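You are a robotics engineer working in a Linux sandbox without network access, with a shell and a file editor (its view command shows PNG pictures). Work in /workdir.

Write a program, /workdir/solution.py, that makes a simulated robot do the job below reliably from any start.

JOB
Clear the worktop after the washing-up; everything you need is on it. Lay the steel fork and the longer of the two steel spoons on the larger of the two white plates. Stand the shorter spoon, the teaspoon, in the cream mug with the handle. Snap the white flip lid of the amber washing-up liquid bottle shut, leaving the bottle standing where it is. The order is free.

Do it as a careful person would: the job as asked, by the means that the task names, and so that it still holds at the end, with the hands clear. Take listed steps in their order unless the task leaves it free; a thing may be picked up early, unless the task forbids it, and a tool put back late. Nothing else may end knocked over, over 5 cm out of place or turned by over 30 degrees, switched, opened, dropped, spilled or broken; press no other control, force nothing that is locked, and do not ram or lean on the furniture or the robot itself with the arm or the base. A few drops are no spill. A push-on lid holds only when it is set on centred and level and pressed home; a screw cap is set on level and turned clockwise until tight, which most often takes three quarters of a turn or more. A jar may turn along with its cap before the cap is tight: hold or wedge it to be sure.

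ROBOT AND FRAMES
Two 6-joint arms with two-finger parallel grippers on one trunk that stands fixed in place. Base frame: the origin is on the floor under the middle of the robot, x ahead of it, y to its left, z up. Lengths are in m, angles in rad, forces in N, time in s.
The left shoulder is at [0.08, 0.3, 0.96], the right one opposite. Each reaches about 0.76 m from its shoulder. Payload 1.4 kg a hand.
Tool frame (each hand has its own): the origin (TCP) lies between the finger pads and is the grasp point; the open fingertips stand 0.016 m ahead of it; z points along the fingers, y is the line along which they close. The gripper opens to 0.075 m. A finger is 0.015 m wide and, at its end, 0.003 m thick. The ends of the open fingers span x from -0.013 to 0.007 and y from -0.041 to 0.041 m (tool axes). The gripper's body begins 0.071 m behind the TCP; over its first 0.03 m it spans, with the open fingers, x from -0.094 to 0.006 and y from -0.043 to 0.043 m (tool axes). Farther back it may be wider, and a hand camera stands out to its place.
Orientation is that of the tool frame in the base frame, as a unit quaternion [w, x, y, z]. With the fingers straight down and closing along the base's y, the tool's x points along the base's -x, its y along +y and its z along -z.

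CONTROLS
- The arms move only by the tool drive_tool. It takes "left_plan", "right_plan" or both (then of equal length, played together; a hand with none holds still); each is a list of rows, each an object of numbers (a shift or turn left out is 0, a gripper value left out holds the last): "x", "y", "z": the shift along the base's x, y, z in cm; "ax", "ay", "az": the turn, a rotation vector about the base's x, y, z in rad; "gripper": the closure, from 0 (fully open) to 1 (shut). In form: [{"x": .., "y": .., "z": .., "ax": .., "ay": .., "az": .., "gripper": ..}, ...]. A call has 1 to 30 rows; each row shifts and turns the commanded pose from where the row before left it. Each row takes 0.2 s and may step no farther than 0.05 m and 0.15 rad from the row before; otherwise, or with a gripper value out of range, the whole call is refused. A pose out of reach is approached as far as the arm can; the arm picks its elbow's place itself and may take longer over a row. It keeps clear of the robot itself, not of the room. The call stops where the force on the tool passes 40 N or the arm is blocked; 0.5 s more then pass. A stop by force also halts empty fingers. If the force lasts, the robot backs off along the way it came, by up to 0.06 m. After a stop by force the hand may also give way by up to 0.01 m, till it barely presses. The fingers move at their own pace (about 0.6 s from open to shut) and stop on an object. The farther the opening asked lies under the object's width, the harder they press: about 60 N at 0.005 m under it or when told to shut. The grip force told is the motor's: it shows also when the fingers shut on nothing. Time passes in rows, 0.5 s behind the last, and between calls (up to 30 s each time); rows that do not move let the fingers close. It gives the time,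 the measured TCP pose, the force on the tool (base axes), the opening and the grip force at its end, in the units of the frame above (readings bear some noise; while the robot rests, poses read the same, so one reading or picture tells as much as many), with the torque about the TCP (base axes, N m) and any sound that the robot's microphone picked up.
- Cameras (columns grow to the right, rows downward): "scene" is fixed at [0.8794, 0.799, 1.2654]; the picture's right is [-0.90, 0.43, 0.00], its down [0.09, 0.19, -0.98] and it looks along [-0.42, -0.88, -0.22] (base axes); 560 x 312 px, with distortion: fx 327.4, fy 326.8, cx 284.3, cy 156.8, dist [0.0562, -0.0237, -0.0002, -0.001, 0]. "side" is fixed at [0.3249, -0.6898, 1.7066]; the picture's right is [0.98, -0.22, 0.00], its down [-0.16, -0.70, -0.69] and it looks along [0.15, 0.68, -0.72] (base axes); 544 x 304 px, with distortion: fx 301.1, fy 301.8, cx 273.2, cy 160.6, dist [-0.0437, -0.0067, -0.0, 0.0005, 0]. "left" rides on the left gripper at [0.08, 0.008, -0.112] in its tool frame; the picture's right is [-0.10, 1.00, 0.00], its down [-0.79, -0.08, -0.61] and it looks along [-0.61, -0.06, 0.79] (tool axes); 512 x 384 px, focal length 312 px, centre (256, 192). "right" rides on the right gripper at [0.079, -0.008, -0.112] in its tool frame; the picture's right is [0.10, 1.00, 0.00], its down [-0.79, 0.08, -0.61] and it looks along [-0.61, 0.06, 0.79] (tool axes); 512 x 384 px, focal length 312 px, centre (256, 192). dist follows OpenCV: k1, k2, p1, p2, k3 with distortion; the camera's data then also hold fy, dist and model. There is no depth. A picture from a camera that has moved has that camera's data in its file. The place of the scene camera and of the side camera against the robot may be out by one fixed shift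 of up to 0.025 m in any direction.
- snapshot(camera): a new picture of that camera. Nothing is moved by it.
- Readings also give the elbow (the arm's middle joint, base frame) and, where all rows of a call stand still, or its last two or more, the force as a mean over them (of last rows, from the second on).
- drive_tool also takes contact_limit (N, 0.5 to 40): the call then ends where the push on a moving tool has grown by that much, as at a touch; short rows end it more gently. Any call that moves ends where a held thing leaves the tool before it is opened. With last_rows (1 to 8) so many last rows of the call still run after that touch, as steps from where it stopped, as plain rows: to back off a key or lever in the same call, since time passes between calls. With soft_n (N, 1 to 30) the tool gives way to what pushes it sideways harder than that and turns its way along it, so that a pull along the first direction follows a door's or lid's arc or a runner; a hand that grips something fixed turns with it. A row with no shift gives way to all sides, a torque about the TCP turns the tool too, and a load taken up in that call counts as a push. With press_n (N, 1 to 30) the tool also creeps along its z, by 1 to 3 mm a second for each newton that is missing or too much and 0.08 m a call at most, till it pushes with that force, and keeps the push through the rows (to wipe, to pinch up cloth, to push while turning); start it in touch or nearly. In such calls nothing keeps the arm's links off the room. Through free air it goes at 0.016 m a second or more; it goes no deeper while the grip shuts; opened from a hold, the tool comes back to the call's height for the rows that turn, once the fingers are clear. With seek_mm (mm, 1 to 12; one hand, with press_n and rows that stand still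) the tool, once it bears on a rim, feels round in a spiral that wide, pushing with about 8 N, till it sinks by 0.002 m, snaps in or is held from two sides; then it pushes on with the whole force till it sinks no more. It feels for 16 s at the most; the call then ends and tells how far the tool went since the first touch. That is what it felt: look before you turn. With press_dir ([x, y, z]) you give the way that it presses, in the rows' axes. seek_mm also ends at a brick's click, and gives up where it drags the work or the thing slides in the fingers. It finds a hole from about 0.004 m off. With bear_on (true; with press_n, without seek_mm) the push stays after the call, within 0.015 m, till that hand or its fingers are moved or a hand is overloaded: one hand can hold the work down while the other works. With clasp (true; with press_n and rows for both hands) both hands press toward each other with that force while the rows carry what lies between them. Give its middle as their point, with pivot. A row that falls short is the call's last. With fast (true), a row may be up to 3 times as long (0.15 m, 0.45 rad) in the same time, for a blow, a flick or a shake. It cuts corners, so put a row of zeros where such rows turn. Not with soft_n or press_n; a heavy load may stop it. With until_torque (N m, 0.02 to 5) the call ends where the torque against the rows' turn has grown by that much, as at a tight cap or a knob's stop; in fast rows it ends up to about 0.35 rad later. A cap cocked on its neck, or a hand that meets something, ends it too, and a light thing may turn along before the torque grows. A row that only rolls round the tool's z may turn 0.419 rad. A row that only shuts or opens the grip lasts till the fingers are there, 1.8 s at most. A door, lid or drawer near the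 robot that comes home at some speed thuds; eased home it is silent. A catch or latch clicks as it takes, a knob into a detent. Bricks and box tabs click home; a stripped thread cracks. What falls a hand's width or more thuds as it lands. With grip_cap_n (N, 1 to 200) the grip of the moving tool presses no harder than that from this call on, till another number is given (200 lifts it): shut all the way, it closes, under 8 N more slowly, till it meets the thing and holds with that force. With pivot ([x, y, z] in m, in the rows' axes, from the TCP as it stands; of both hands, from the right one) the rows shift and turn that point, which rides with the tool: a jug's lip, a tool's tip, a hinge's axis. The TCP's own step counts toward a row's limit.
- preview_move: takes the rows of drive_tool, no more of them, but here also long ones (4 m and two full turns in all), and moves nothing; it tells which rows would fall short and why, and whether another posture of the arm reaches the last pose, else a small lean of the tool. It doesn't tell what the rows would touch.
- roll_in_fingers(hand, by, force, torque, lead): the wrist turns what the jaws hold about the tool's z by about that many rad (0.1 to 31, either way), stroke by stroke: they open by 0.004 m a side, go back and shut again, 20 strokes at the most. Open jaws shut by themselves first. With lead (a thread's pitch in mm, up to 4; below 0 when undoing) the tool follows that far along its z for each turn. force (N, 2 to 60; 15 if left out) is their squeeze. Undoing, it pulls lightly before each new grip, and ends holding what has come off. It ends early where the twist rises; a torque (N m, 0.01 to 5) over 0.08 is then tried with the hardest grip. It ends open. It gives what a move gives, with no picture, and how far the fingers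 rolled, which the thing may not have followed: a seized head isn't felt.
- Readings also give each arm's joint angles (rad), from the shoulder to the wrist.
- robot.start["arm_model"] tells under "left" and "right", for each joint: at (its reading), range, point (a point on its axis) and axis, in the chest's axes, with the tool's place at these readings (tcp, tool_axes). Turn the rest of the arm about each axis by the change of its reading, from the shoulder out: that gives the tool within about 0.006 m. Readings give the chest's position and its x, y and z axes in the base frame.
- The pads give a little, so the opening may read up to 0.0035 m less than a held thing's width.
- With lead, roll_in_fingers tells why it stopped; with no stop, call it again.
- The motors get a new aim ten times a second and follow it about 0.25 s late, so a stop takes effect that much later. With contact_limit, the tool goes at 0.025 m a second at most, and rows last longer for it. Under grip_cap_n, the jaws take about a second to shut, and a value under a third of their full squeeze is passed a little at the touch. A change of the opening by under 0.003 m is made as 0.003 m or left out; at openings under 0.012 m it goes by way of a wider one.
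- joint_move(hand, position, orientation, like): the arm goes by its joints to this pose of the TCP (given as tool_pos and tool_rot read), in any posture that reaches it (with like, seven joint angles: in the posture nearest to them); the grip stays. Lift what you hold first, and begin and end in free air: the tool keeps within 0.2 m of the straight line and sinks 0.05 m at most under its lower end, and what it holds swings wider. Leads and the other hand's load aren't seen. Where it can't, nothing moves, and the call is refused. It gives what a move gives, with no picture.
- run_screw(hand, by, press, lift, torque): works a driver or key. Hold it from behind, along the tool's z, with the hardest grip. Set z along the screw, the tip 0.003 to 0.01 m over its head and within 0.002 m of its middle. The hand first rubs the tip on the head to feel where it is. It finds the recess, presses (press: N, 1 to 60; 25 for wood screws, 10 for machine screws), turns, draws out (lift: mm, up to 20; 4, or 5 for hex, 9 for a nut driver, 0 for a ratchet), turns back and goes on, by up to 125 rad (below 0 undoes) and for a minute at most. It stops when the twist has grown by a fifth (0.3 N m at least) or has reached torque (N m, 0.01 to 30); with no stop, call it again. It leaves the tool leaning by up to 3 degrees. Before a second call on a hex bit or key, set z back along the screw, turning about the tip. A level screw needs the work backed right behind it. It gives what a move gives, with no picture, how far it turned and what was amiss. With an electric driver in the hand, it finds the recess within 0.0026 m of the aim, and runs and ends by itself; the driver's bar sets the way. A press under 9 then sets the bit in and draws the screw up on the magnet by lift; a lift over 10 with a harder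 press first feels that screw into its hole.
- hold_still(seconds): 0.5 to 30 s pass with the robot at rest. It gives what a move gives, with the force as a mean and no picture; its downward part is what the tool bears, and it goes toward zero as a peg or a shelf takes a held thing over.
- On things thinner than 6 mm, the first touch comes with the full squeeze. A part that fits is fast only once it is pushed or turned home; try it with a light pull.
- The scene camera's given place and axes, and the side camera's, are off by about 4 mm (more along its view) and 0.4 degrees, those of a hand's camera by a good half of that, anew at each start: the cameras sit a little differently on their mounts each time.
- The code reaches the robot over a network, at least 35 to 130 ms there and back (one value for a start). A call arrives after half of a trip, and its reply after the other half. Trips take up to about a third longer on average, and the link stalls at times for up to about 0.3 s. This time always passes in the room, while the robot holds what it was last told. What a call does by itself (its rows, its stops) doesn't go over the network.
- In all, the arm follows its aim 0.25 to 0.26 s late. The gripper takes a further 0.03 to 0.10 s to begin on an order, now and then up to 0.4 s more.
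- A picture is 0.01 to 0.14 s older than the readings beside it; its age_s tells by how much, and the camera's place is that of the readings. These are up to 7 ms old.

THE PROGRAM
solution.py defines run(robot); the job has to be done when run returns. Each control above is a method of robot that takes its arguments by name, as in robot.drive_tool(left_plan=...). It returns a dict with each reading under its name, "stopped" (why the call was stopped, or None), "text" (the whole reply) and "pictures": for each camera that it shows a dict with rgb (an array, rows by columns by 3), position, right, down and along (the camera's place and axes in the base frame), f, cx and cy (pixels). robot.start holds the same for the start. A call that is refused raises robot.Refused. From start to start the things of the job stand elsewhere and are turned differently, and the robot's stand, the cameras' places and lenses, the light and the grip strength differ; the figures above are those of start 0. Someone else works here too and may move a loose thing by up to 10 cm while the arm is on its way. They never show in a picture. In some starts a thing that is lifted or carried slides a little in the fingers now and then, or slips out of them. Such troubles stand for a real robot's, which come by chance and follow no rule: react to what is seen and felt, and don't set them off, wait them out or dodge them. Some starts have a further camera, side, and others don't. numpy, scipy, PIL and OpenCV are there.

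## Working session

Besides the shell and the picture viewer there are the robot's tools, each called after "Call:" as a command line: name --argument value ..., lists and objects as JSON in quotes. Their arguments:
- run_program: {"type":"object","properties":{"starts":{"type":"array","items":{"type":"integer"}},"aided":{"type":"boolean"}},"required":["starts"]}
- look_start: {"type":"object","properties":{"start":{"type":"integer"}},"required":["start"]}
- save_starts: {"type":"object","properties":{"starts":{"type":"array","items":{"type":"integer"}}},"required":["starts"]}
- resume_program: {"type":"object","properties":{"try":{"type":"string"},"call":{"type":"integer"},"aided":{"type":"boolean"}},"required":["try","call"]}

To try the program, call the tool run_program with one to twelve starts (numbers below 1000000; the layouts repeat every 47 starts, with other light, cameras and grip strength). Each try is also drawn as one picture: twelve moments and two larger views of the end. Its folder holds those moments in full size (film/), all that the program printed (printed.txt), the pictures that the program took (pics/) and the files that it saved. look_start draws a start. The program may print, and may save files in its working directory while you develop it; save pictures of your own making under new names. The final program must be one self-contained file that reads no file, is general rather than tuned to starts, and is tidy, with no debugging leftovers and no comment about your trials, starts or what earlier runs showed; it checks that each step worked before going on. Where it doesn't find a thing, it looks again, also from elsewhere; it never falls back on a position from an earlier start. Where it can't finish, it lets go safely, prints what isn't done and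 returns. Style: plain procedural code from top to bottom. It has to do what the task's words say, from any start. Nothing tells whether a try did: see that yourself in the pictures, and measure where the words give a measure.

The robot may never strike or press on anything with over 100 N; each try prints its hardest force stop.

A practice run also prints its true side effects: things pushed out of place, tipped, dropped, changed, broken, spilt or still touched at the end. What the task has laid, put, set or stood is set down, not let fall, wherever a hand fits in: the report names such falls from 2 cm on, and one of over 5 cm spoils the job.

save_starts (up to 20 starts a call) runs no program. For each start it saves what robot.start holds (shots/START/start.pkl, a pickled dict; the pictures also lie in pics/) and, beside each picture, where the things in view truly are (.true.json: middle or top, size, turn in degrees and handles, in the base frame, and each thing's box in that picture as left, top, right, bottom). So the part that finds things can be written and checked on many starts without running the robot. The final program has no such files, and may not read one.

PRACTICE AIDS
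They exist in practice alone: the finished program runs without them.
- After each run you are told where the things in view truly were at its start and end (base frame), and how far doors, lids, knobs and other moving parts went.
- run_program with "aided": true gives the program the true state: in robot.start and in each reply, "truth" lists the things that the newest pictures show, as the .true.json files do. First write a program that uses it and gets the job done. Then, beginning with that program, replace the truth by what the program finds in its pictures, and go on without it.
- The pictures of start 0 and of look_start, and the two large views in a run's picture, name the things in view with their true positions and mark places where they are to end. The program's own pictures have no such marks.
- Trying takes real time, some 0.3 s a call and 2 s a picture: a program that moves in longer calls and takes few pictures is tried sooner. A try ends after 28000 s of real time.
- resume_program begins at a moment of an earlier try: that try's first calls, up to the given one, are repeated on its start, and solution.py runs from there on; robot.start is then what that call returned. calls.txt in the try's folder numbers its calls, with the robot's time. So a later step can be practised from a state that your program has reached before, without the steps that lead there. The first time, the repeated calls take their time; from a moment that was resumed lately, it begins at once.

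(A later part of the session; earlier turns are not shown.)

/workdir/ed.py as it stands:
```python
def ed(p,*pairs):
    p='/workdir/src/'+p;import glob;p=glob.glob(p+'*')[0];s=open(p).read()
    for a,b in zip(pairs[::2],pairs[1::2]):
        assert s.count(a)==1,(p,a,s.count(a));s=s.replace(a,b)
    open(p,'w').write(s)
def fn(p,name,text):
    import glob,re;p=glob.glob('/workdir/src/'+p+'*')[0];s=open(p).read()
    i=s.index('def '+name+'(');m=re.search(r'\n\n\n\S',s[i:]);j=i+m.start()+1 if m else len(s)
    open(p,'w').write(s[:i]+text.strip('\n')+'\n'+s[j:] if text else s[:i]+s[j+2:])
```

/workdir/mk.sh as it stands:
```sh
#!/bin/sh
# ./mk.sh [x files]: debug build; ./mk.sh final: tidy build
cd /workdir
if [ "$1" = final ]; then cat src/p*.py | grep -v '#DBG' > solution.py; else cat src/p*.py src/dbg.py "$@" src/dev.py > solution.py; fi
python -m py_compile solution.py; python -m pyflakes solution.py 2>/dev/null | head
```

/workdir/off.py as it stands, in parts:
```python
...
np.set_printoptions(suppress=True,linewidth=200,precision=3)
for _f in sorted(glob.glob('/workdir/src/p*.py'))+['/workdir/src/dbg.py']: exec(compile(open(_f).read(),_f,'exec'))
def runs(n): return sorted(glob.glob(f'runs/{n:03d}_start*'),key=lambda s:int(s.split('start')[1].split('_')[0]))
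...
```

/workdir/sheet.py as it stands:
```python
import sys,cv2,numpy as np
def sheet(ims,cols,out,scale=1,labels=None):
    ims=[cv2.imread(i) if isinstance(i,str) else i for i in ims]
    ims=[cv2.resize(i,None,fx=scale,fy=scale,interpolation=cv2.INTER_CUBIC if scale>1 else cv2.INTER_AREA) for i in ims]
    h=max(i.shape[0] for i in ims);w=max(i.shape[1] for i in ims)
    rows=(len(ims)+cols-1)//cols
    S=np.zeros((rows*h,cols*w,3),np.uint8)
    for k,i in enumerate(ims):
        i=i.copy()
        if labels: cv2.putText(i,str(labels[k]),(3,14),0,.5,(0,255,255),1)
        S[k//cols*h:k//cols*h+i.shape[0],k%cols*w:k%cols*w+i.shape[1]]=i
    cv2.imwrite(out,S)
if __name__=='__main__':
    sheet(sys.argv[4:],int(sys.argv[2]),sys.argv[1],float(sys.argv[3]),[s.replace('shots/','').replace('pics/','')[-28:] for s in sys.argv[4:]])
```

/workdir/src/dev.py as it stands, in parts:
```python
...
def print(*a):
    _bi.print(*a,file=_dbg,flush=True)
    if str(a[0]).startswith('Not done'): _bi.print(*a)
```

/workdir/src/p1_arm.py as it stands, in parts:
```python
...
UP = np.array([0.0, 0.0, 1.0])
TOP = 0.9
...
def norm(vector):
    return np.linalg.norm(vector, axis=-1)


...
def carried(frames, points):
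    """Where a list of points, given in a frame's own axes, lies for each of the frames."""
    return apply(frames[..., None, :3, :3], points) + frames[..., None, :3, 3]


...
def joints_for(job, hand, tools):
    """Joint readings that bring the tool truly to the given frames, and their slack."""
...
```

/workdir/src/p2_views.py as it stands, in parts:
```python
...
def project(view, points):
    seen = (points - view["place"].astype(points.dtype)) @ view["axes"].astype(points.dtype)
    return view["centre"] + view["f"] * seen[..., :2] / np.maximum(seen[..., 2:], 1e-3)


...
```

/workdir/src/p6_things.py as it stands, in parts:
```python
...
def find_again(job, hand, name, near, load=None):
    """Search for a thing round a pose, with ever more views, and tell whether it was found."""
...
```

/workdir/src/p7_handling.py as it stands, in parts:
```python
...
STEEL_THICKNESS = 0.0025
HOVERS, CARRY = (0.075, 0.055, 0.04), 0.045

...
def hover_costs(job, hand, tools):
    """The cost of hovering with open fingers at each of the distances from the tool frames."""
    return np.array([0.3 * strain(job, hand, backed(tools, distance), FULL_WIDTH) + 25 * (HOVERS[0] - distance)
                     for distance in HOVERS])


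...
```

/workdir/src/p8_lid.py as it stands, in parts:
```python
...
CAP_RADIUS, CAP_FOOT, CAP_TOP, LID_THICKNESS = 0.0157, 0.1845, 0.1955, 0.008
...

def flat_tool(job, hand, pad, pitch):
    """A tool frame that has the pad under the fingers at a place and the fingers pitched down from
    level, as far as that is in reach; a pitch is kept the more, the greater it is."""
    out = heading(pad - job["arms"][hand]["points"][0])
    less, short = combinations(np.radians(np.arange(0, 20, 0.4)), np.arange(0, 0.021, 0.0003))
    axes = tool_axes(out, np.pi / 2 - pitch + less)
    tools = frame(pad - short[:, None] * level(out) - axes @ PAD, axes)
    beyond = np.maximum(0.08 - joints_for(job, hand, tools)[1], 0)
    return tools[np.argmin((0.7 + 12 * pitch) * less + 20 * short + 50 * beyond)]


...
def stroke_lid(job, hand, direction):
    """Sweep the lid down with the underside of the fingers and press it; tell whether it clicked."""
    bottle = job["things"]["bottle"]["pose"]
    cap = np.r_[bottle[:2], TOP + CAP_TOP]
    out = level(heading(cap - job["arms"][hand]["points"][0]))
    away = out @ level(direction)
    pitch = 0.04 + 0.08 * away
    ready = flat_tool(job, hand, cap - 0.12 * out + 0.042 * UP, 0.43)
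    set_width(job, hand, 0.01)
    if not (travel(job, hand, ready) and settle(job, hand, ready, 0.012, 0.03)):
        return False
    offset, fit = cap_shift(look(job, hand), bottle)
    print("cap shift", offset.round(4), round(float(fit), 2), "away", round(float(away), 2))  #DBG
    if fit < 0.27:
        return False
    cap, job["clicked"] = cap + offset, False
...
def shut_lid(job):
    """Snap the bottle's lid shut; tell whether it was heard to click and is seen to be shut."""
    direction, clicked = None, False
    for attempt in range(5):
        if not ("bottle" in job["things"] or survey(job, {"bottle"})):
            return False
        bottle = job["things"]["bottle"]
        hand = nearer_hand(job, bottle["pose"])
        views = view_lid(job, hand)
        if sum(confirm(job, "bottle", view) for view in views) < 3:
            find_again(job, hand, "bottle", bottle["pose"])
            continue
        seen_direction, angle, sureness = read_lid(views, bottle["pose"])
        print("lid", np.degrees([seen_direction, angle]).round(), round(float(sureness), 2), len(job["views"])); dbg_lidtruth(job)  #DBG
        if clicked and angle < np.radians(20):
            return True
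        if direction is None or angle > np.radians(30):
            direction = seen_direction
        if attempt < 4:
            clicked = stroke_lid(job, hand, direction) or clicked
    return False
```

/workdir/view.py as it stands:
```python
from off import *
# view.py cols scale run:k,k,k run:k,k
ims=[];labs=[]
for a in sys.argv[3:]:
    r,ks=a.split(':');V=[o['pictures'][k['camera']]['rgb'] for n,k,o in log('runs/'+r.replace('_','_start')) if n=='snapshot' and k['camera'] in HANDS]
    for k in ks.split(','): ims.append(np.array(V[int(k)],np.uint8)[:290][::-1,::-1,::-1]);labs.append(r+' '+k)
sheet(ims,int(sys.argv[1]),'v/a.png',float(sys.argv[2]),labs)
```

```bash
cd /workdir && export OMP_NUM_THREADS=1 OPENBLAS_NUM_THREADS=1 && python - <<'E'
from ed import *
ed('p8','def flat_tool(job, hand, pad, pitch):','def flat_tool(job, hand, pad, pitch, slack=0.08):',
'level, as far as that is in reach; a pitch is kept the more, the greater it is.','level, as far as that leaves the joints some slack; a pitch is kept the more, the greater it is.',
'np.maximum(0.08 - joints_for','np.maximum(slack - joints_for',
'cap - 0.12 * out + 0.042 * UP, 0.43)','cap - 0.125 * out + 0.042 * UP, 0.43, 0.22)',
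'''        if clicked and angle < np.radians(20):
''','''        if sureness < 0.1:
            find_again(job, hand, "bottle", bottle["pose"])
            continue
        if clicked and angle < np.radians(20):
''')
ed('p7','HOVERS, CARRY = (0.075, 0.055, 0.04), 0.045','HOVERS, CARRY = (0.04, 0.055, 0.075), 0.045','25 * (HOVERS[0] - distance)','25 * (HOVERS[-1] - distance)')
import glob
for f in sorted(glob.glob('src/p*.py'))[1:]:
    s=open(f).read();open(f,'w').write('\n\n'+s.strip('\n')+'\n')
E
cat > t42.py <<'E'
# ready pose for the lid: elbow, pitch, distance and the cap's row in the picture
import off,dry
from off import *
class Stop(Exception): pass
FT=off.flat_tool;R=[]
def ft(job,hand,pad,pitch,*a):
    t=FT(job,hand,pad,pitch,*a);arm=job['arms'][hand];cap=np.r_[job['things']['bottle']['pose'][:2],TOP+CAP_TOP]
    v={'f':312.,'centre':np.float32([256,192]),'place':carried(t,arm['camera'][None])[0],'axes':t[:3,:3]@arm['camera_axes']}
    R.append((joints_for(job,hand,t)[0][2],np.degrees(np.arcsin(-t[2,2])),norm((t[:3,3]-cap)[:2]),project(v,cap-.024*UP)[1]));raise Stop
off.flat_tool=ft
for s in range(37):
    try: dry.dry(s)
    except Stop: pass
R=np.array(R);print(np.percentile(R,[0,10,50,100],axis=0).round(2))
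E
python t42.py; ./mk.sh
```

```text
[[ 0.73 22.24  0.13 47.51]
 [ 0.73 23.28  0.13 50.86]
 [ 0.92 24.64  0.13 55.09]
 [ 1.31 24.64  0.13 56.73]]
```

Call:
run_program --starts '[24,71,114,112,55,69,66,68]' --aided false

```text
start 24: the program ran to its end; ended at 497 s after 266 calls; force stops 0; side effects: none; picture: runs/019_start24/film.png
truly, at the start (base frame, m): fork middle [0.625, 0.191, 0.911], turned 165.0 degrees; dinner plate middle [0.5, -0.033, 0.912], turned -90.0 degrees; spoon middle [0.416, 0.286, 0.909], turned -88.0 degrees; teaspoon middle [0.496, -0.292, 0.907], turned 2.0 degrees; mug top [0.538, -0.447, 0.907], turned -35.0 degrees; flip lid of the washing-up liquid middle [0.75, -0.125, 1.113], turned to 70.0 degrees (shut 0.0, open 150.0); spray bottle middle [0.5, 0.403, 1.035], turned -90.0 degrees; mug middle [0.553, -0.457, 0.947], turned -35.0 degrees; middle cupboard drawer middle [0.675, -0.37, 0.777], slid to 0.0 (shut 0.0, open 0.665); top drawer unit drawer middle [0.675, 0.19, 0.777], slid to 0.0 (shut 0.0, open 0.665); side plate middle [0.71, 0.355, 0.91], turned -90.0 degrees
truly, at the end (base frame, m): fork middle [0.493, -0.05, 0.922], turned 151.0 degrees; dinner plate middle [0.5, -0.032, 0.912], turned -90.0 degrees; spoon middle [0.526, -0.012, 0.921], turned 154.0 degrees; teaspoon middle [0.541, -0.47, 0.972], turned 102.0 degrees; mug top [0.538, -0.447, 0.907], turned -34.0 degrees; flip lid of the washing-up liquid middle [0.765, -0.122, 1.101], turned to -0.0 degrees (shut 0.0, open 150.0); spray bottle middle [0.5, 0.403, 1.035], turned -90.0 degrees; mug middle [0.553, -0.457, 0.947], turned -34.0 degrees
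truly, parts that move: flip lid of the washing-up liquid turns from 0 (shut) to 150 (open) degrees: 70 at the start, -0 to 70 on the way, -0 at the end; middle cupboard drawer slides from 0 (shut) to 665 (open) mm: 0 at the start, 0 to 0 on the way, 0 at the end; top drawer unit drawer slides from 0 (shut) to 665 (open) mm: 0 at the start, 0 to 0 on the way, 0 at the end; spray bottle trigger turns from 0 (shut) to 20 (open) degrees: -0 at the start, -0 to -0 on the way, -0 at the end; tank lid turns from 0 (shut) to 160 (open) degrees: 141.2 at the start, 141.2 to 141.2 on the way, 141.2 at the end

start 71: the program ran to its end; ended at 403 s after 223 calls; force stops 0; side effects: none; picture: runs/019_start71/film.png
truly, at the start (base frame, m): fork middle [0.625, 0.191, 0.911], turned 165.0 degrees; dinner plate middle [0.5, -0.033, 0.912], turned -90.0 degrees; spoon middle [0.416, 0.286, 0.909], turned -88.0 degrees; teaspoon middle [0.496, -0.292, 0.907], turned 2.0 degrees; mug top [0.538, -0.447, 0.907], turned -35.0 degrees; flip lid of the washing-up liquid middle [0.75, -0.125, 1.113], turned to 70.0 degrees (shut 0.0, open 150.0); spray bottle middle [0.5, 0.403, 1.035], turned -90.0 degrees; mug middle [0.553, -0.457, 0.947], turned -35.0 degrees; spray bottle trigger middle [0.5, 0.439, 1.125], turned to -0.0 degrees (shut 0.0, open 20.0); middle cupboard drawer middle [0.675, -0.37, 0.777], slid to 0.0 (shut 0.0, open 0.665); top drawer unit drawer middle [0.675, 0.19, 0.777], slid to 0.0 (shut 0.0, open 0.665); side plate middle [0.71, 0.355, 0.91], turned -90.0 degrees
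truly, at the end (base frame, m): fork middle [0.494, -0.048, 0.922], turned 151.0 degrees; dinner plate middle [0.5, -0.032, 0.912], turned -90.0 degrees; spoon middle [0.524, -0.011, 0.921], turned 152.0 degrees; teaspoon middle [0.547, -0.465, 0.97], turned 121.0 degrees; mug top [0.538, -0.447, 0.907], turned -34.0 degrees; flip lid of the washing-up liquid middle [0.765, -0.122, 1.101], turned to -0.0 degrees (shut 0.0, open 150.0); spray bottle middle [0.5, 0.403, 1.035], turned -90.0 degrees; spray bottle trigger middle [0.5, 0.439, 1.125], turned to -0.0 degrees (shut 0.0, open 20.0); mug middle [0.553, -0.457, 0.947], turned -34.0 degrees
truly, parts that move: flip lid of the washing-up liquid turns from 0 (shut) to 150 (open) degrees: 70 at the start, -0 to 70 on the way, -0 at the end; spray bottle trigger turns from 0 (shut) to 20 (open) degrees: -0 at the start, -0 to -0 on the way, -0 at the end; middle cupboard drawer slides from 0 (shut) to 665 (open) mm: 0 at the start, 0 to 0 on the way, 0 at the end; top drawer unit drawer slides from 0 (shut) to 665 (open) mm: 0 at the start, 0 to 0 on the way, 0 at the end; second drawer unit drawer slides from 0 (shut) to 665 (open) mm: 0 at the start, 0 to 0 on the way, 0 at the end; tank lid turns from 0 (shut) to 160 (open) degrees: 141.2 at the start, 141.2 to 141.2 on the way, 141.2 at the end

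start 114: the program ran to its end; ended at 639 s after 307 calls; force stops 0; side effects: none; picture: runs/019_start114/film.png
truly, at the start (base frame, m): fork middle [0.664, 0.184, 0.911], turned 23.0 degrees; dinner plate middle [0.476, -0.023, 0.912], turned 90.0 degrees; spoon middle [0.459, 0.23, 0.909], turned 55.0 degrees; teaspoon middle [0.497, -0.317, 0.907], turned 85.0 degrees; mug top [0.468, -0.452, 0.907], turned -74.0 degrees; flip lid of the washing-up liquid middle [0.738, -0.137, 1.113], turned to 70.0 degrees (shut 0.0, open 150.0); mug middle [0.473, -0.469, 0.947], turned -74.0 degrees; spray bottle middle [0.5, 0.403, 1.035], turned -90.0 degrees; spray bottle trigger middle [0.5, 0.439, 1.125], turned to -0.0 degrees (shut 0.0, open 20.0); middle cupboard drawer middle [0.675, -0.37, 0.777], slid to 0.0 (shut 0.0, open 0.665); top drawer unit drawer middle [0.675, 0.19, 0.777], slid to 0.0 (shut 0.0, open 0.665); side plate middle [0.71, 0.355, 0.91], turned -90.0 degrees
truly, at the end (base frame, m): fork middle [0.47, -0.052, 0.924], turned -9.0 degrees; dinner plate middle [0.476, -0.023, 0.912], turned 90.0 degrees; spoon middle [0.484, -0.001, 0.924], turned -15.0 degrees; teaspoon middle [0.473, -0.472, 0.968], turned 105.0 degrees; mug top [0.468, -0.452, 0.907], turned -74.0 degrees; flip lid of the washing-up liquid middle [0.746, -0.124, 1.101], turned to -0.0 degrees (shut 0.0, open 150.0); mug middle [0.473, -0.469, 0.947], turned -74.0 degrees; spray bottle middle [0.5, 0.403, 1.035], turned -90.0 degrees; spray bottle trigger middle [0.5, 0.439, 1.125], turned to -0.0 degrees (shut 0.0, open 20.0)
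truly, parts that move: flip lid of the washing-up liquid turns from 0 (shut) to 150 (open) degrees: 70 at the start, -0 to 70 on the way, -0 at the end; spray bottle trigger turns from 0 (shut) to 20 (open) degrees: -0 at the start, -0 to -0 on the way, -0 at the end; middle cupboard drawer slides from 0 (shut) to 665 (open) mm: 0 at the start, 0 to 0 on the way, 0 at the end; top drawer unit drawer slides from 0 (shut) to 665 (open) mm: 0 at the start, 0 to 0 on the way, 0 at the end; second drawer unit drawer slides from 0 (shut) to 665 (open) mm: 0 at the start, 0 to 0 on the way, 0 at the end

start 112: the program ran to its end; ended at 354 s after 183 calls; force stops 0; side effects: none; picture: runs/019_start112/film.png
truly, at the start (base frame, m): fork middle [0.441, 0.265, 0.911], turned 79.0 degrees; dinner plate middle [0.514, -0.018, 0.912], turned 169.0 degrees; spoon middle [0.569, 0.271, 0.909], turned -78.0 degrees; teaspoon middle [0.505, -0.305, 0.907], turned 68.0 degrees; mug top [0.6, -0.468, 0.907], turned -34.0 degrees; flip lid of the washing-up liquid middle [0.746, -0.018, 1.113], turned to 70.0 degrees (shut 0.0, open 150.0); spray bottle middle [0.55, 0.453, 1.035], turned -90.0 degrees; mug middle [0.615, -0.478, 0.947], turned -34.0 degrees; spray bottle trigger middle [0.55, 0.489, 1.125], turned to -0.0 degrees (shut 0.0, open 20.0); middle cupboard drawer middle [0.725, -0.32, 0.777], slid to 0.0 (shut 0.0, open 0.665); top drawer unit drawer middle [0.725, 0.24, 0.777], slid to 0.0 (shut 0.0, open 0.665)
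truly, at the end (base frame, m): fork middle [0.522, -0.043, 0.923], turned 15.0 degrees; dinner plate middle [0.514, -0.018, 0.912], turned 169.0 degrees; spoon middle [0.51, 0.014, 0.921], turned -148.0 degrees; teaspoon middle [0.616, -0.478, 0.969], turned 147.0 degrees; mug top [0.6, -0.468, 0.907], turned -34.0 degrees; flip lid of the washing-up liquid middle [0.74, -0.004, 1.101], turned to -0.0 degrees (shut 0.0, open 150.0); spray bottle middle [0.55, 0.453, 1.035], turned -90.0 degrees; spray bottle trigger middle [0.55, 0.489, 1.125], turned to -0.0 degrees (shut 0.0, open 20.0); mug middle [0.615, -0.478, 0.947], turned -34.0 degrees
truly, parts that move: flip lid of the washing-up liquid turns from 0 (shut) to 150 (open) degrees: 70 at the start, -0 to 70 on the way, -0 at the end; spray bottle trigger turns from 0 (shut) to 20 (open) degrees: -0 at the start, -0 to -0 on the way, -0 at the end; middle cupboard drawer slides from 0 (shut) to 665 (open) mm: 0 at the start, 0 to 0 on the way, 0 at the end; top drawer unit drawer slides from 0 (shut) to 665 (open) mm: 0 at the start, 0 to 0 on the way, 0 at the end; second drawer unit drawer slides from 0 (shut) to 665 (open) mm: 0 at the start, 0 to 0 on the way, 0 at the end; tank lid turns from 0 (shut) to 160 (open) degrees: 141.2 at the start, 141.2 to 141.2 on the way, 141.2 at the end

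start 55: the program ran to its end; ended at 379 s after 201 calls; force stops 0; side effects: none; picture: runs/019_start55/film.png
truly, at the start (base frame, m): fork middle [0.565, 0.283, 0.911], turned 88.0 degrees; dinner plate middle [0.5, 0.017, 0.912], turned -90.0 degrees; spoon middle [0.49, 0.28, 0.909], turned -90.0 degrees; teaspoon middle [0.423, -0.218, 0.907], turned 96.0 degrees; mug top [0.49, -0.43, 0.907], turned 147.0 degrees; flip lid of the washing-up liquid middle [0.762, -0.086, 1.113], turned to 70.0 degrees (shut 0.0, open 150.0); mug middle [0.475, -0.42, 0.947], turned 147.0 degrees; spray bottle middle [0.5, 0.453, 1.035], turned -90.0 degrees; spray bottle trigger middle [0.5, 0.489, 1.125], turned to -0.0 degrees (shut 0.0, open 20.0); middle cupboard drawer middle [0.675, -0.32, 0.777], slid to 0.0 (shut 0.0, open 0.665); top drawer unit drawer middle [0.675, 0.24, 0.777], slid to 0.0 (shut 0.0, open 0.665); side plate middle [0.71, 0.405, 0.91], turned -90.0 degrees; second drawer unit drawer middle [0.675, 0.24, 0.633], slid to 0.0 (shut 0.0, open 0.665)
truly, at the end (base frame, m): fork middle [0.506, -0.003, 0.923], turned 16.0 degrees; dinner plate middle [0.5, 0.017, 0.912], turned -90.0 degrees; spoon middle [0.5, 0.046, 0.921], turned -142.0 degrees; teaspoon middle [0.496, -0.448, 0.97], turned 106.0 degrees; mug top [0.49, -0.43, 0.907], turned 148.0 degrees; flip lid of the washing-up liquid middle [0.761, -0.102, 1.101], turned to -0.0 degrees (shut 0.0, open 150.0); spray bottle middle [0.5, 0.453, 1.035], turned -90.0 degrees; mug middle [0.475, -0.42, 0.947], turned 148.0 degrees; spray bottle trigger middle [0.5, 0.489, 1.125], turned to -0.0 degrees (shut 0.0, open 20.0)
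truly, parts that move: flip lid of the washing-up liquid turns from 0 (shut) to 150 (open) degrees: 70 at the start, -0 to 70 on the way, -0 at the end; spray bottle trigger turns from 0 (shut) to 20 (open) degrees: -0 at the start, -0 to -0 on the way, -0 at the end; middle cupboard drawer slides from 0 (shut) to 665 (open) mm: 0 at the start, 0 to 0 on the way, 0 at the end; top drawer unit drawer slides from 0 (shut) to 665 (open) mm: 0 at the start, 0 to 0 on the way, 0 at the end; second drawer unit drawer slides from 0 (shut) to 665 (open) mm: 0 at the start, 0 to 0 on the way, 0 at the end; tank lid turns from 0 (shut) to 160 (open) degrees: 141.2 at the start, 141.2 to 141.2 on the way, 141.2 at the end

start 69: the program ran to its end; ended at 427 s after 221 calls; force stops 0; side effects: none; picture: runs/019_start69/film.png
truly, at the start (base frame, m): fork middle [0.525, 0.201, 0.911], turned -90.0 degrees; dinner plate middle [0.477, -0.05, 0.912], turned -90.0 degrees; spoon middle [0.49, 0.23, 0.909], turned -90.0 degrees; teaspoon middle [0.398, -0.291, 0.907], turned 51.0 degrees; mug top [0.551, -0.269, 0.907], turned -56.0 degrees; flip lid of the washing-up liquid middle [0.713, -0.09, 1.113], turned to 70.0 degrees (shut 0.0, open 150.0); spray bottle middle [0.5, 0.403, 1.035], turned -90.0 degrees; mug middle [0.561, -0.284, 0.947], turned -56.0 degrees; spray bottle trigger middle [0.5, 0.439, 1.125], turned to -0.0 degrees (shut 0.0, open 20.0); middle cupboard drawer middle [0.675, -0.37, 0.777], slid to 0.0 (shut 0.0, open 0.665); top drawer unit drawer middle [0.675, 0.19, 0.777], slid to 0.0 (shut 0.0, open 0.665); side plate middle [0.71, 0.355, 0.91], turned -90.0 degrees
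truly, at the end (base frame, m): fork middle [0.464, -0.017, 0.924], turned -151.0 degrees; dinner plate middle [0.477, -0.05, 0.912], turned -90.0 degrees; spoon middle [0.497, -0.079, 0.921], turned -167.0 degrees; teaspoon middle [0.564, -0.289, 0.972], turned 118.0 degrees; mug top [0.551, -0.269, 0.907], turned -56.0 degrees; flip lid of the washing-up liquid middle [0.711, -0.075, 1.101], turned to -0.0 degrees (shut 0.0, open 150.0); spray bottle middle [0.5, 0.403, 1.035], turned -90.0 degrees; spray bottle trigger middle [0.5, 0.439, 1.125], turned to -0.0 degrees (shut 0.0, open 20.0); mug middle [0.561, -0.284, 0.947], turned -56.0 degrees
truly, parts that move: flip lid of the washing-up liquid turns from 0 (shut) to 150 (open) degrees: 70 at the start, -0 to 70 on the way, -0 at the end; spray bottle trigger turns from 0 (shut) to 20 (open) degrees: -0 at the start, -0 to -0 on the way, -0 at the end; middle cupboard drawer slides from 0 (shut) to 665 (open) mm: 0 at the start, 0 to 0 on the way, 0 at the end; top drawer unit drawer slides from 0 (shut) to 665 (open) mm: 0 at the start, 0 to 0 on the way, 0 at the end

start 66: the program ran to its end; ended at 373 s after 198 calls; force stops 0; side effects: none; picture: runs/019_start66/film.png
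truly, at the start (base frame, m): fork middle [0.42, 0.163, 0.911], turned 80.0 degrees; dinner plate middle [0.5, -0.133, 0.912], turned -90.0 degrees; spoon middle [0.49, 0.13, 0.909], turned -90.0 degrees; teaspoon middle [0.408, -0.489, 0.907], turned -96.0 degrees; mug top [0.509, -0.578, 0.907], turned 110.0 degrees; flip lid of the washing-up liquid middle [0.759, -0.204, 1.113], turned to 70.0 degrees (shut 0.0, open 150.0); spray bottle middle [0.5, 0.303, 1.035], turned -90.0 degrees; spray bottle trigger middle [0.5, 0.339, 1.125], turned to -0.0 degrees (shut 0.0, open 20.0); mug middle [0.503, -0.561, 0.947], turned 110.0 degrees; side plate middle [0.71, 0.255, 0.91], turned -90.0 degrees; middle cupboard drawer middle [0.675, -0.47, 0.777], slid to 0.0 (shut 0.0, open 0.665); top drawer unit drawer middle [0.675, 0.09, 0.777], slid to 0.0 (shut 0.0, open 0.665)
truly, at the end (base frame, m): fork middle [0.514, -0.155, 0.923], turned 44.0 degrees; dinner plate middle [0.5, -0.133, 0.912], turned -90.0 degrees; spoon middle [0.493, -0.096, 0.921], turned -147.0 degrees; teaspoon middle [0.531, -0.573, 0.971], turned -177.0 degrees; mug top [0.509, -0.578, 0.907], turned 110.0 degrees; flip lid of the washing-up liquid middle [0.744, -0.205, 1.101], turned to -0.0 degrees (shut 0.0, open 150.0); spray bottle trigger middle [0.5, 0.339, 1.125], turned to -0.0 degrees (shut 0.0, open 20.0); spray bottle middle [0.5, 0.303, 1.035], turned -90.0 degrees; mug middle [0.503, -0.561, 0.947], turned 110.0 degrees
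truly, parts that move: flip lid of the washing-up liquid turns from 0 (shut) to 150 (open) degrees: 70 at the start, -0 to 73 on the way, -0 at the end; spray bottle trigger turns from 0 (shut) to 20 (open) degrees: -0 at the start, -0 to -0 on the way, -0 at the end; middle cupboard drawer slides from 0 (shut) to 665 (open) mm: 0 at the start, 0 to 0 on the way, 0 at the end; top drawer unit drawer slides from 0 (shut) to 665 (open) mm: 0 at the start, 0 to 0 on the way, 0 at the end; second drawer unit drawer slides from 0 (shut) to 665 (open) mm: 0 at the start, 0 to 0 on the way, 0 at the end; tank lid turns from 0 (shut) to 160 (open) degrees: 141.2 at the start, 141.2 to 141.2 on the way, 141.2 at the end

start 68: the program ran to its end; ended at 452 s after 257 calls; force stops 0; side effects: none; picture: runs/019_start68/film.png
truly, at the start (base frame, m): fork middle [0.571, 0.288, 0.911], turned -93.0 degrees; dinner plate middle [0.5, -0.033, 0.912], turned -90.0 degrees; spoon middle [0.385, 0.275, 0.909], turned 91.0 degrees; teaspoon middle [0.418, -0.256, 0.907], turned 128.0 degrees; mug top [0.486, -0.413, 0.907], turned 19.0 degrees; flip lid of the washing-up liquid middle [0.704, -0.094, 1.113], turned to 70.0 degrees (shut 0.0, open 150.0); mug middle [0.503, -0.407, 0.947], turned 19.0 degrees; spray bottle middle [0.5, 0.403, 1.035], turned -90.0 degrees; spray bottle trigger middle [0.5, 0.439, 1.125], turned to -0.0 degrees (shut 0.0, open 20.0); middle cupboard drawer middle [0.675, -0.37, 0.777], slid to 0.0 (shut 0.0, open 0.665); top drawer unit drawer middle [0.675, 0.19, 0.777], slid to 0.0 (shut 0.0, open 0.665); side plate middle [0.71, 0.355, 0.91], turned -90.0 degrees
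truly, at the end (base frame, m): fork middle [0.51, -0.05, 0.922], turned -167.0 degrees; dinner plate middle [0.5, -0.032, 0.912], turned -90.0 degrees; spoon middle [0.482, -0.009, 0.921], turned 11.0 degrees; teaspoon middle [0.495, -0.43, 0.969], turned 133.0 degrees; mug top [0.486, -0.413, 0.907], turned 19.0 degrees; flip lid of the washing-up liquid middle [0.698, -0.08, 1.101], turned to -0.0 degrees (shut 0.0, open 150.0); spray bottle middle [0.5, 0.403, 1.035], turned -90.0 degrees; spray bottle trigger middle [0.5, 0.439, 1.125], turned to -0.0 degrees (shut 0.0, open 20.0); mug middle [0.503, -0.407, 0.947], turned 19.0 degrees
truly, parts that move: flip lid of the washing-up liquid turns from 0 (shut) to 150 (open) degrees: 70 at the start, -0 to 70 on the way, -0 at the end; spray bottle trigger turns from 0 (shut) to 20 (open) degrees: -0 at the start, -0 to -0 on the way, -0 at the end; middle cupboard drawer slides from 0 (shut) to 665 (open) mm: 0 at the start, 0 to 0 on the way, 0 at the end; top drawer unit drawer slides from 0 (shut) to 665 (open) mm: 0 at the start, 0 to 0 on the way, 0 at the end
```

```bash
cd /workdir && export OMP_NUM_THREADS=1 OPENBLAS_NUM_THREADS=1 && rm -rf src_old5 && cp -r src src_old5; python anom.py 19; grep -h "^cap shift" runs/019*/dbg.txt | tr -s ' '; echo; grep -v "confirm bottle\|way c\|hover\|near c\|down c" runs/019_start114/dbg.txt | tr -s ' ' | cut -c1-110 | head -40
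```

```text
## 019_start112
  note bottle [0.727 0.008 0.214 0. 0. 0. ] 0.32 v0+12
## 019_start114
  note fork [ 0.659 0.191 0.408 -0. 0. -0.092] 0.47 v0+12
== fork left H t40 b-9 s-15 plate
  !!call 92 stopped in row 7 (left hand): the held thing left the tool; the commanded pose is now the measured one None
  over c92 tipz 40 err [123 131 -5] [ 4.3 1.8 13.7] F [-1. 1. -1.] w 0.0 37.1
  == fork left H t40 b-4 s-36 plate
  confirm fork v29 [-1 0 0] seen 1.0 score 0.08
  == fork left H t40 b-9 s-16 plate
  confirm fork v33 [2 1 0] seen 0.96 score 0.04
  == fork left H t40 b-9 s-15 plate
  confirm fork v37 [ 0 2 10] seen 0.96 score 0.05
  == fork left H t40 b-9 s-37 plate
  confirm fork v41 [ 4 2 -10] seen 1.0 score 0.02
  == fork left H t40 b-9 s-15 plate
  confirm fork v45 [ -1 2 -73] seen 0.96 score 0.19
  == fork left H t40 b-9 s-37 plate
  confirm fork v49 [ 2 2 21] seen 1.0 score 0.03
  == fork left H t30 b-22 s4 plate
  confirm fork v53 [0 1 0] seen 0.86 score 0.28
== spoon left H t20 b0 s-9 plate
  confirm mug v64 [9 0 0] seen 1.0 score 0.79
  == teaspoon right H t-10 b-4 s-11 None
  !!call 225 stopped in row 10 (right hand): the held thing left the tool; the commanded pose is now the measured one None
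  note teaspoon [ 0.408 -0.29 1.64 -0.006 -0.03 3.174] 0.68 v67+3
  == teaspoon right B t-0 b0 s-16 mug
  == fork left H t30 b-22 s4 plate
  confirm fork v79 [ 2 1 -11] seen 0.82 score 0.31
  confirm fork v80 [ 0 -1 -31] seen 0.67 score 0.38
  lifted c281 tipz 32 err [ 15 26 -14] [0.5 1. 0.6] F [ 2. -1. -2.] w 0.0022 50.2
  confirm spoon v87 [ 1 0 -10] seen 0.93 score 0.31
## 019_start24
== fork left B t30 b0 s4 plate
  confirm plate v24 [0 0 0] seen 0.25 score 0.27
  confirm plate v27 [-1 -1 0] seen 0.27 score 0.17
  confirm plate v30 [ 0 -1 0] seen 0.25 score 0.16
  confirm plate v33 [0 0 0] seen 0.28 score 0.25
  over c133 tipz 31 err [ -2 0 -14] [0.2 1.4 0.1] F [ 8. -3. 1.] w 0.0061 57.3
  == fork left B t30 b4 s4 plate
  MISSED c154 tipz 8 err [-11 2 8] [ 0.2 1.3 -0.2] F [ 6. -2. 1.] w 0.0237 0.0
  == fork left B t30 b4 s4 plate
== teaspoon right H t30 b-4 s-32 mug
  in mug 0.32 [ 0.535 -0.493 1.017] 63
## 019_start55
== spoon left B t20 b-4 s-11 plate
  confirm spoon v28 [5 1 0] seen 0.79 score 0.01
  == spoon left B t20 b-4 s-10 plate
  confirm mug v39 [ 9 -6 0] seen 1.0 score 0.8
## 019_start66
== spoon left H t-10 b15 s-7 plate
  confirm spoon v29 [0 0 0] seen 0.5 score 0.02
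  MISSED c109 tipz 19 err [-5 -4 18] [0.2 0.1 0. ] F [ 1. -2. -0.] w 0.0253 0.0
  note spoon [ 0.557 0.16 -1.687 -0. 0. -0.32 ] 0.47 v30+3
  == spoon left H t-10 b15 s10 plate
  lifted c133 tipz 53 err [ 24 -15 7] [-3.9 -6.9 -0.4] F [-12. 7. -8.] w 0.0056 57.0
## 019_start68
== teaspoon right B t10 b0 s-28 mug
  !!call 164 stopped in row 7 (right hand): the held thing left the tool; the commanded pose is now the measured one None
  over c164 tipz 91 err [ 8 137 -106] [37.7 38.1 9.1] F [ 1. -0. -0.] w 0.0 45.6
  == teaspoon right B t30 b0 s-12 None
  == teaspoon right B t10 b0 s-28 mug
## 019_start69
  cap shift [ 0.001 -0.001 0.002] 0.46 away 0.23
== teaspoon right B t-20 b0 s-26 mug
  !!call 168 stopped in row 3 (right hand): the held thing left the tool; the commanded pose is now the measured one None
  over c168 tipz 60 err [-160 -33 -136] [ 87.4 23.9 -79.4] F [ 1. -0. -0.] w 0.0 36.9
  == teaspoon right H t30 b0 s-32 mug
  confirm teaspoon v45 [1 0 1] seen 1.0 score 0.38
  confirm teaspoon v46 [ 0 0 11] seen 1.0 score 0.36
## 019_start71
== teaspoon right H t30 b-4 s-32 mug
  confirm teaspoon v37 [ 0 -1 0] seen 1.0 score -0.0
  MISSED c146 tipz 17 err [-10 2 17] [-0.1 -0.4 -0.1] F [ 1. -0. 1.] w 0.0262 0.0
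  == teaspoon right H t20 b0 s-15 None
  == teaspoon right B t-10 b0 s-25 mug
  confirm fork v55 [ 8 -5 52] seen 1.0 score 0.34
cap shift [ 0.001 0.002 -0.001] 0.59 away -0.74
cap shift [ 0.001 -0.005 0.001] 0.59 away 0.77
cap shift [ 0.001 -0.002 -0.002] 0.59 away 1.0
cap shift [ 0.001 -0.003 -0.003] 0.51 away -0.28
cap shift [ 0.001 -0.004 -0.004] 0.6 away -1.0
cap shift [-0.001 0.001 -0.002] 0.55 away -0.09
cap shift [ 0.001 -0.001 0.002] 0.46 away 0.23
cap shift [ 0. -0.001 0.001] 0.62 away 0.99

note plate [ 0.478 -0.021 0. 0. 0. 0. ] 0.6 v0+12
note mug [ 0.458 -0.448 0. 0. 0. 0. ] 0.44 v0+12
note bottle [ 0.736 -0.128 2.694 0. 0. 0. ] 0.39 v0+12
note spray [ 0.497 0.4 -1.571 0. 0. 0. ] 0.81 v0+12
note spoon [ 0.458 0.233 0.959 -0. 0. -0.06 ] 0.74 v0+12
note teaspoon [ 0.494 -0.316 1.445 -0. 0. -0.06 ] 0.72 v0+12
note fork [ 0.659 0.191 0.408 -0. 0. -0.092] 0.47 v0+12
note fork [ 0.663 0.187 0.403 -0. 0. -0.028] 0.87 v12+3
lid [54. 75.] 0.4 19
cap shift [ 0.001 -0.005 0.001] 0.59 away 0.77
 press c61 pad [-1 1 21] aim [ 0 3 13] pitch 5.8 F [-3. -0. -0.]
 press c62 pad [-1 1 17] aim [ 1 2 10] pitch 5.9 F [-7. -2. -1.]
 press c63 pad [ 0 -1 17] aim [2 1 8] pitch 5.8 F [7. 2. 4.]
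 !!call 64 None click
 press c64 pad [ 0 1 13] aim [2 2 5] pitch 6.1 F [-0. 0. 2.]
 back c65 pad [-120 -27 34] aim [-122 -27 41] pitch 24.9 F [7. 1. 3.]
lid [270. 5.] 0.58 24
== fork left H t40 b-9 s-15 plate
 confirm fork v24 [ 0 -2 -10] seen 0.96 score 0.58
 confirm fork v25 [0 1 0] seen 0.61 score 0.77
 lifted c91 tipz 47 err [-1 0 2] [ 0.1 0.2 -0. ] F [-6. 1. -1.] w 0.0067 49.6
 !!call 92 stopped in row 7 (left hand): the held thing left the tool; the commanded pose is now the measured 
 over c92 tipz 40 err [123 131 -5] [ 4.3 1.8 13.7] F [-1. 1. -1.] w 0.0 37.1
note fork [0.633 0.119 0.518 0.001 0. 0.232] 0.54 v26+3
== fork left H t40 b-4 s-36 plate
 confirm fork v29 [-1 0 0] seen 1.0 score 0.08
note fork [ 0.633 0.116 0.551 -0. 0. 0.12 ] 0.66 v30+3
== fork left H t40 b-9 s-16 plate
 confirm fork v33 [2 1 0] seen 0.96 score 0.04
note fork [ 0.633 0.116 0.551 -0. 0. 0.148] 0.65 v34+3
== fork left H t40 b-9 s-15 plate
 confirm fork v37 [ 0 2 10] seen 0.96 score 0.05
note fork [ 0.633 0.116 0.551 -0. 0. 0.12 ] 0.66 v38+3
== fork left H t40 b-9 s-37 plate
 confirm fork v41 [ 4 2 -10] seen 1.0 score 0.02
note fork [ 0.633 0.115 0.536 -0. 0. 0.092] 0.67 v42+3
== fork left H t40 b-9 s-15 plate
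 confirm fork v45 [ -1 2 -73] seen 0.96 score 0.19
note fork [ 0.634 0.115 0.526 -0. 0. 0.06 ] 0.67 v46+3
== fork left H t40 b-9 s-37 plate
```

```bash
cd /workdir && export OMP_NUM_THREADS=1 OPENBLAS_NUM_THREADS=1 && grep -v "confirm bottle\|way c" runs/019_start114/dbg.txt | tr -s ' ' | cut -c1-110 | sed -n '/b-22 s4/,$p' | grep -v "hover\|near c" | sed -n '1,14p;/confirm fork v7[0-9]/,$p' | head -42; echo; grep -A40 "^== fork" runs/019_start24/dbg.txt | tr -s ' ' | cut -c1-100 | head -24;  grep -B6 -A4 "lifted c133" runs/019_start66/dbg.txt | tr -s ' '; python view.py 3 1.0 019_114:29,30,32,54,55,57 019_24:23,24,27
```

```text
== fork left H t30 b-22 s4 plate
 confirm fork v53 [0 1 0] seen 0.86 score 0.28
note fork [ 0.633 0.116 0.56 -0. 0. 0.148] 0.67 v54+3
== spoon left H t20 b0 s-9 plate
 confirm spoon v57 [ 2 -1 -10] seen 0.89 score 0.61
 confirm spoon v58 [0 0 0] seen 0.59 score 0.74
 down c187 tipz 0 err [ 2 -1 0] [ 0.1 -0.1 -0. ] F [ 1. -1. 6.] w 0.0252 0.6
 lifted c190 tipz 38 err [-3 1 -7] [ 0.3 1.3 -0.1] F [-1. 0. -1.] w 0.0067 50.1
 over c192 tipz 45 err [0 0 0] [-0.1 -0. -0.1] F [-9. 8. -4.] w 0.0068 49.8
 confirm plate v59 [-2 -1 0] seen 0.31 score 0.88
 low c198 tipz 23 err [ 2 -1 1] [ 0. -0. 0.1] F [-7. 4. -1.] w 0.0067 50.4
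 confirm plate v60 [1 1 0] seen 0.24 score 0.89
 end c200 tipz 17 err [ 2 -1 2] [0. 0.1 0. ] F [ 6. -4. 4.] w 0.0067 49.9
note spoon [ 0.485 -0.001 -0.266 0.016 -0.03 0.06 ] 0.84 v61+3
 confirm fork v79 [ 2 1 -11] seen 0.82 score 0.31
 confirm fork v80 [ 0 -1 -31] seen 0.67 score 0.38
 down c277 tipz 7 err [ 1 -2 6] [-0.2 -0.1 -0.1] F [-2. -1. 3.] w 0.0244 0.1
 drawn c279 tipz 10 err [ 1 -1 9] [ 0. -0.6 0.6] F [-12. 2. -4.] w 0.0022 50.5
 lifted c281 tipz 32 err [ 15 26 -14] [0.5 1. 0.6] F [ 2. -1. -2.] w 0.0022 50.2
 over c284 tipz 47 err [0 0 1] [-0.2 -0.2 -0.3] F [ 5. -4. -0.] w 0.002 50.7
 confirm plate v81 [ 3 -2 0] seen 0.3 score 1.01
 low c290 tipz 27 err [ 5 -4 4] [-1.1 -1.5 -0.1] F [ 0. -0. 3.] w 0.0022 50.3
 confirm plate v82 [-1 -1 0] seen 0.25 score 0.98
 end c292 tipz 24 err [ 5 -5 7] [-1.5 -1.3 -0.2] F [ 3. -2. 6.] w 0.0022 49.9
note fork [ 0.468 -0.05 -0.146 0.013 -0.075 -0.112] 0.72 v83+3
 confirm fork v86 [ 0 -1 -10] seen 1.0 score 0.34
 confirm spoon v87 [ 1 0 -10] seen 0.93 score 0.31
Done: lid shut
Done: fork on the plate
Done: spoon on the plate
Done: teaspoon in the mug

== fork left B t30 b0 s4 plate
 hover c73 tipz 70 err [-2 2 5] [ 0.1 -0.6 0.4] F [-11. 3. -6.] w 0.0 43.4
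 confirm fork v21 [ 4 -5 10] seen 0.93 score 0.45
 confirm fork v22 [0 0 0] seen 0.96 score 0.45
 near c79 tipz 17 err [-1 -1 0] [ 0. -0.1 -0.2] F [-14. 4. -4.] w 0.024 0.0
 down c80 tipz 4 err [-1 -1 4] [-0. -0. -0.3] F [-10. 3. 0.] w 0.024 0.0
 lifted c83 tipz 48 err [-1 -1 3] [-0.4 -0.2 -0.1] F [-7. 1. -3.] w 0.0061 57.1
 over c85 tipz 44 err [ 0 -1 -1] [0.1 0.1 0. ] F [ 0. 1. -1.] w 0.0061 56.7
 confirm plate v23 [ 1 -1 0] seen 0.31 score 0.51
 low c90 tipz 20 err [ 0 1 -1] [-0.1 -0.2 -0. ] F [ 6. -5. 2.] w 0.0061 57.1
 confirm plate v24 [0 0 0] seen 0.25 score 0.27
 confirm plate v25 [0 0 0] seen 1.0 score 0.57
 over c99 tipz 44 err [ 1 -2 -1] [-0.2 0.1 -0.2] F [ 4. -2. -0.] w 0.0061 57.0
 confirm plate v26 [0 0 0] seen 0.31 score 0.5
 low c104 tipz 21 err [1 0 0] [-0.1 -0.4 -0.2] F [ 7. -7. 2.] w 0.0061 56.7
 confirm plate v27 [-1 -1 0] seen 0.27 score 0.17
 confirm plate v28 [-1 0 0] seen 1.0 score 0.61
 over c110 tipz 44 err [ 1 1 -1] [ 0.1 -0.1 0.2] F [ 6. -5. 3.] w 0.0061 56.6
 confirm plate v29 [0 0 0] seen 0.31 score 0.6
 low c114 tipz 21 err [ 1 -1 0] [-0. -0.2 0.2] F [ 9. -7. 2.] w 0.0061 56.7
 confirm plate v30 [ 0 -1 0] seen 0.25 score 0.16
 confirm plate v31 [ 0 -1 0] seen 1.0 score 0.61
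 over c121 tipz 46 err [ 0 -1 1] [-0.1 0.1 -0.3] F [ 6. -5. 3.] w 0.0061 56.9
 confirm plate v32 [0 1 0] seen 0.31 score 0.68
== spoon left H t-10 b15 s10 plate
 hover c123 tipz 55 err [ 4 -9 2] [-1.8 -2.2 0.1] F [-11. 6. -7.] w 0.0 41.9
 confirm spoon v34 [ 0 -1 -21] seen 0.79 score 0.49
 confirm spoon v35 [0 0 0] seen 0.45 score 0.66
 near c129 tipz 20 err [1 0 0] [ 0.2 -0.1 -0. ] F [-4. 1. -3.] w 0.0242 0.0
 down c130 tipz 3 err [1 0 2] [ 0.1 -0.1 -0.1] F [ 7. -6. 4.] w 0.0243 0.1
 lifted c133 tipz 53 err [ 24 -15 7] [-3.9 -6.9 -0.4] F [-12. 7. -8.] w 0.0056 57.0
 over c137 tipz 44 err [ 3 -3 -2] [-0.7 -0.2 -0.2] F [ 5. -8. -0.] w 0.0056 57.4
 confirm plate v36 [ 1 -3 0] seen 0.22 score 0.97
 low c142 tipz 25 err [ 0 -1 1] [-0.4 -0.5 -0.2] F [ 8. -13. 1.] w 0.0054 57.3
 confirm plate v37 [0 0 0] seen 0.13 score 1.05
```

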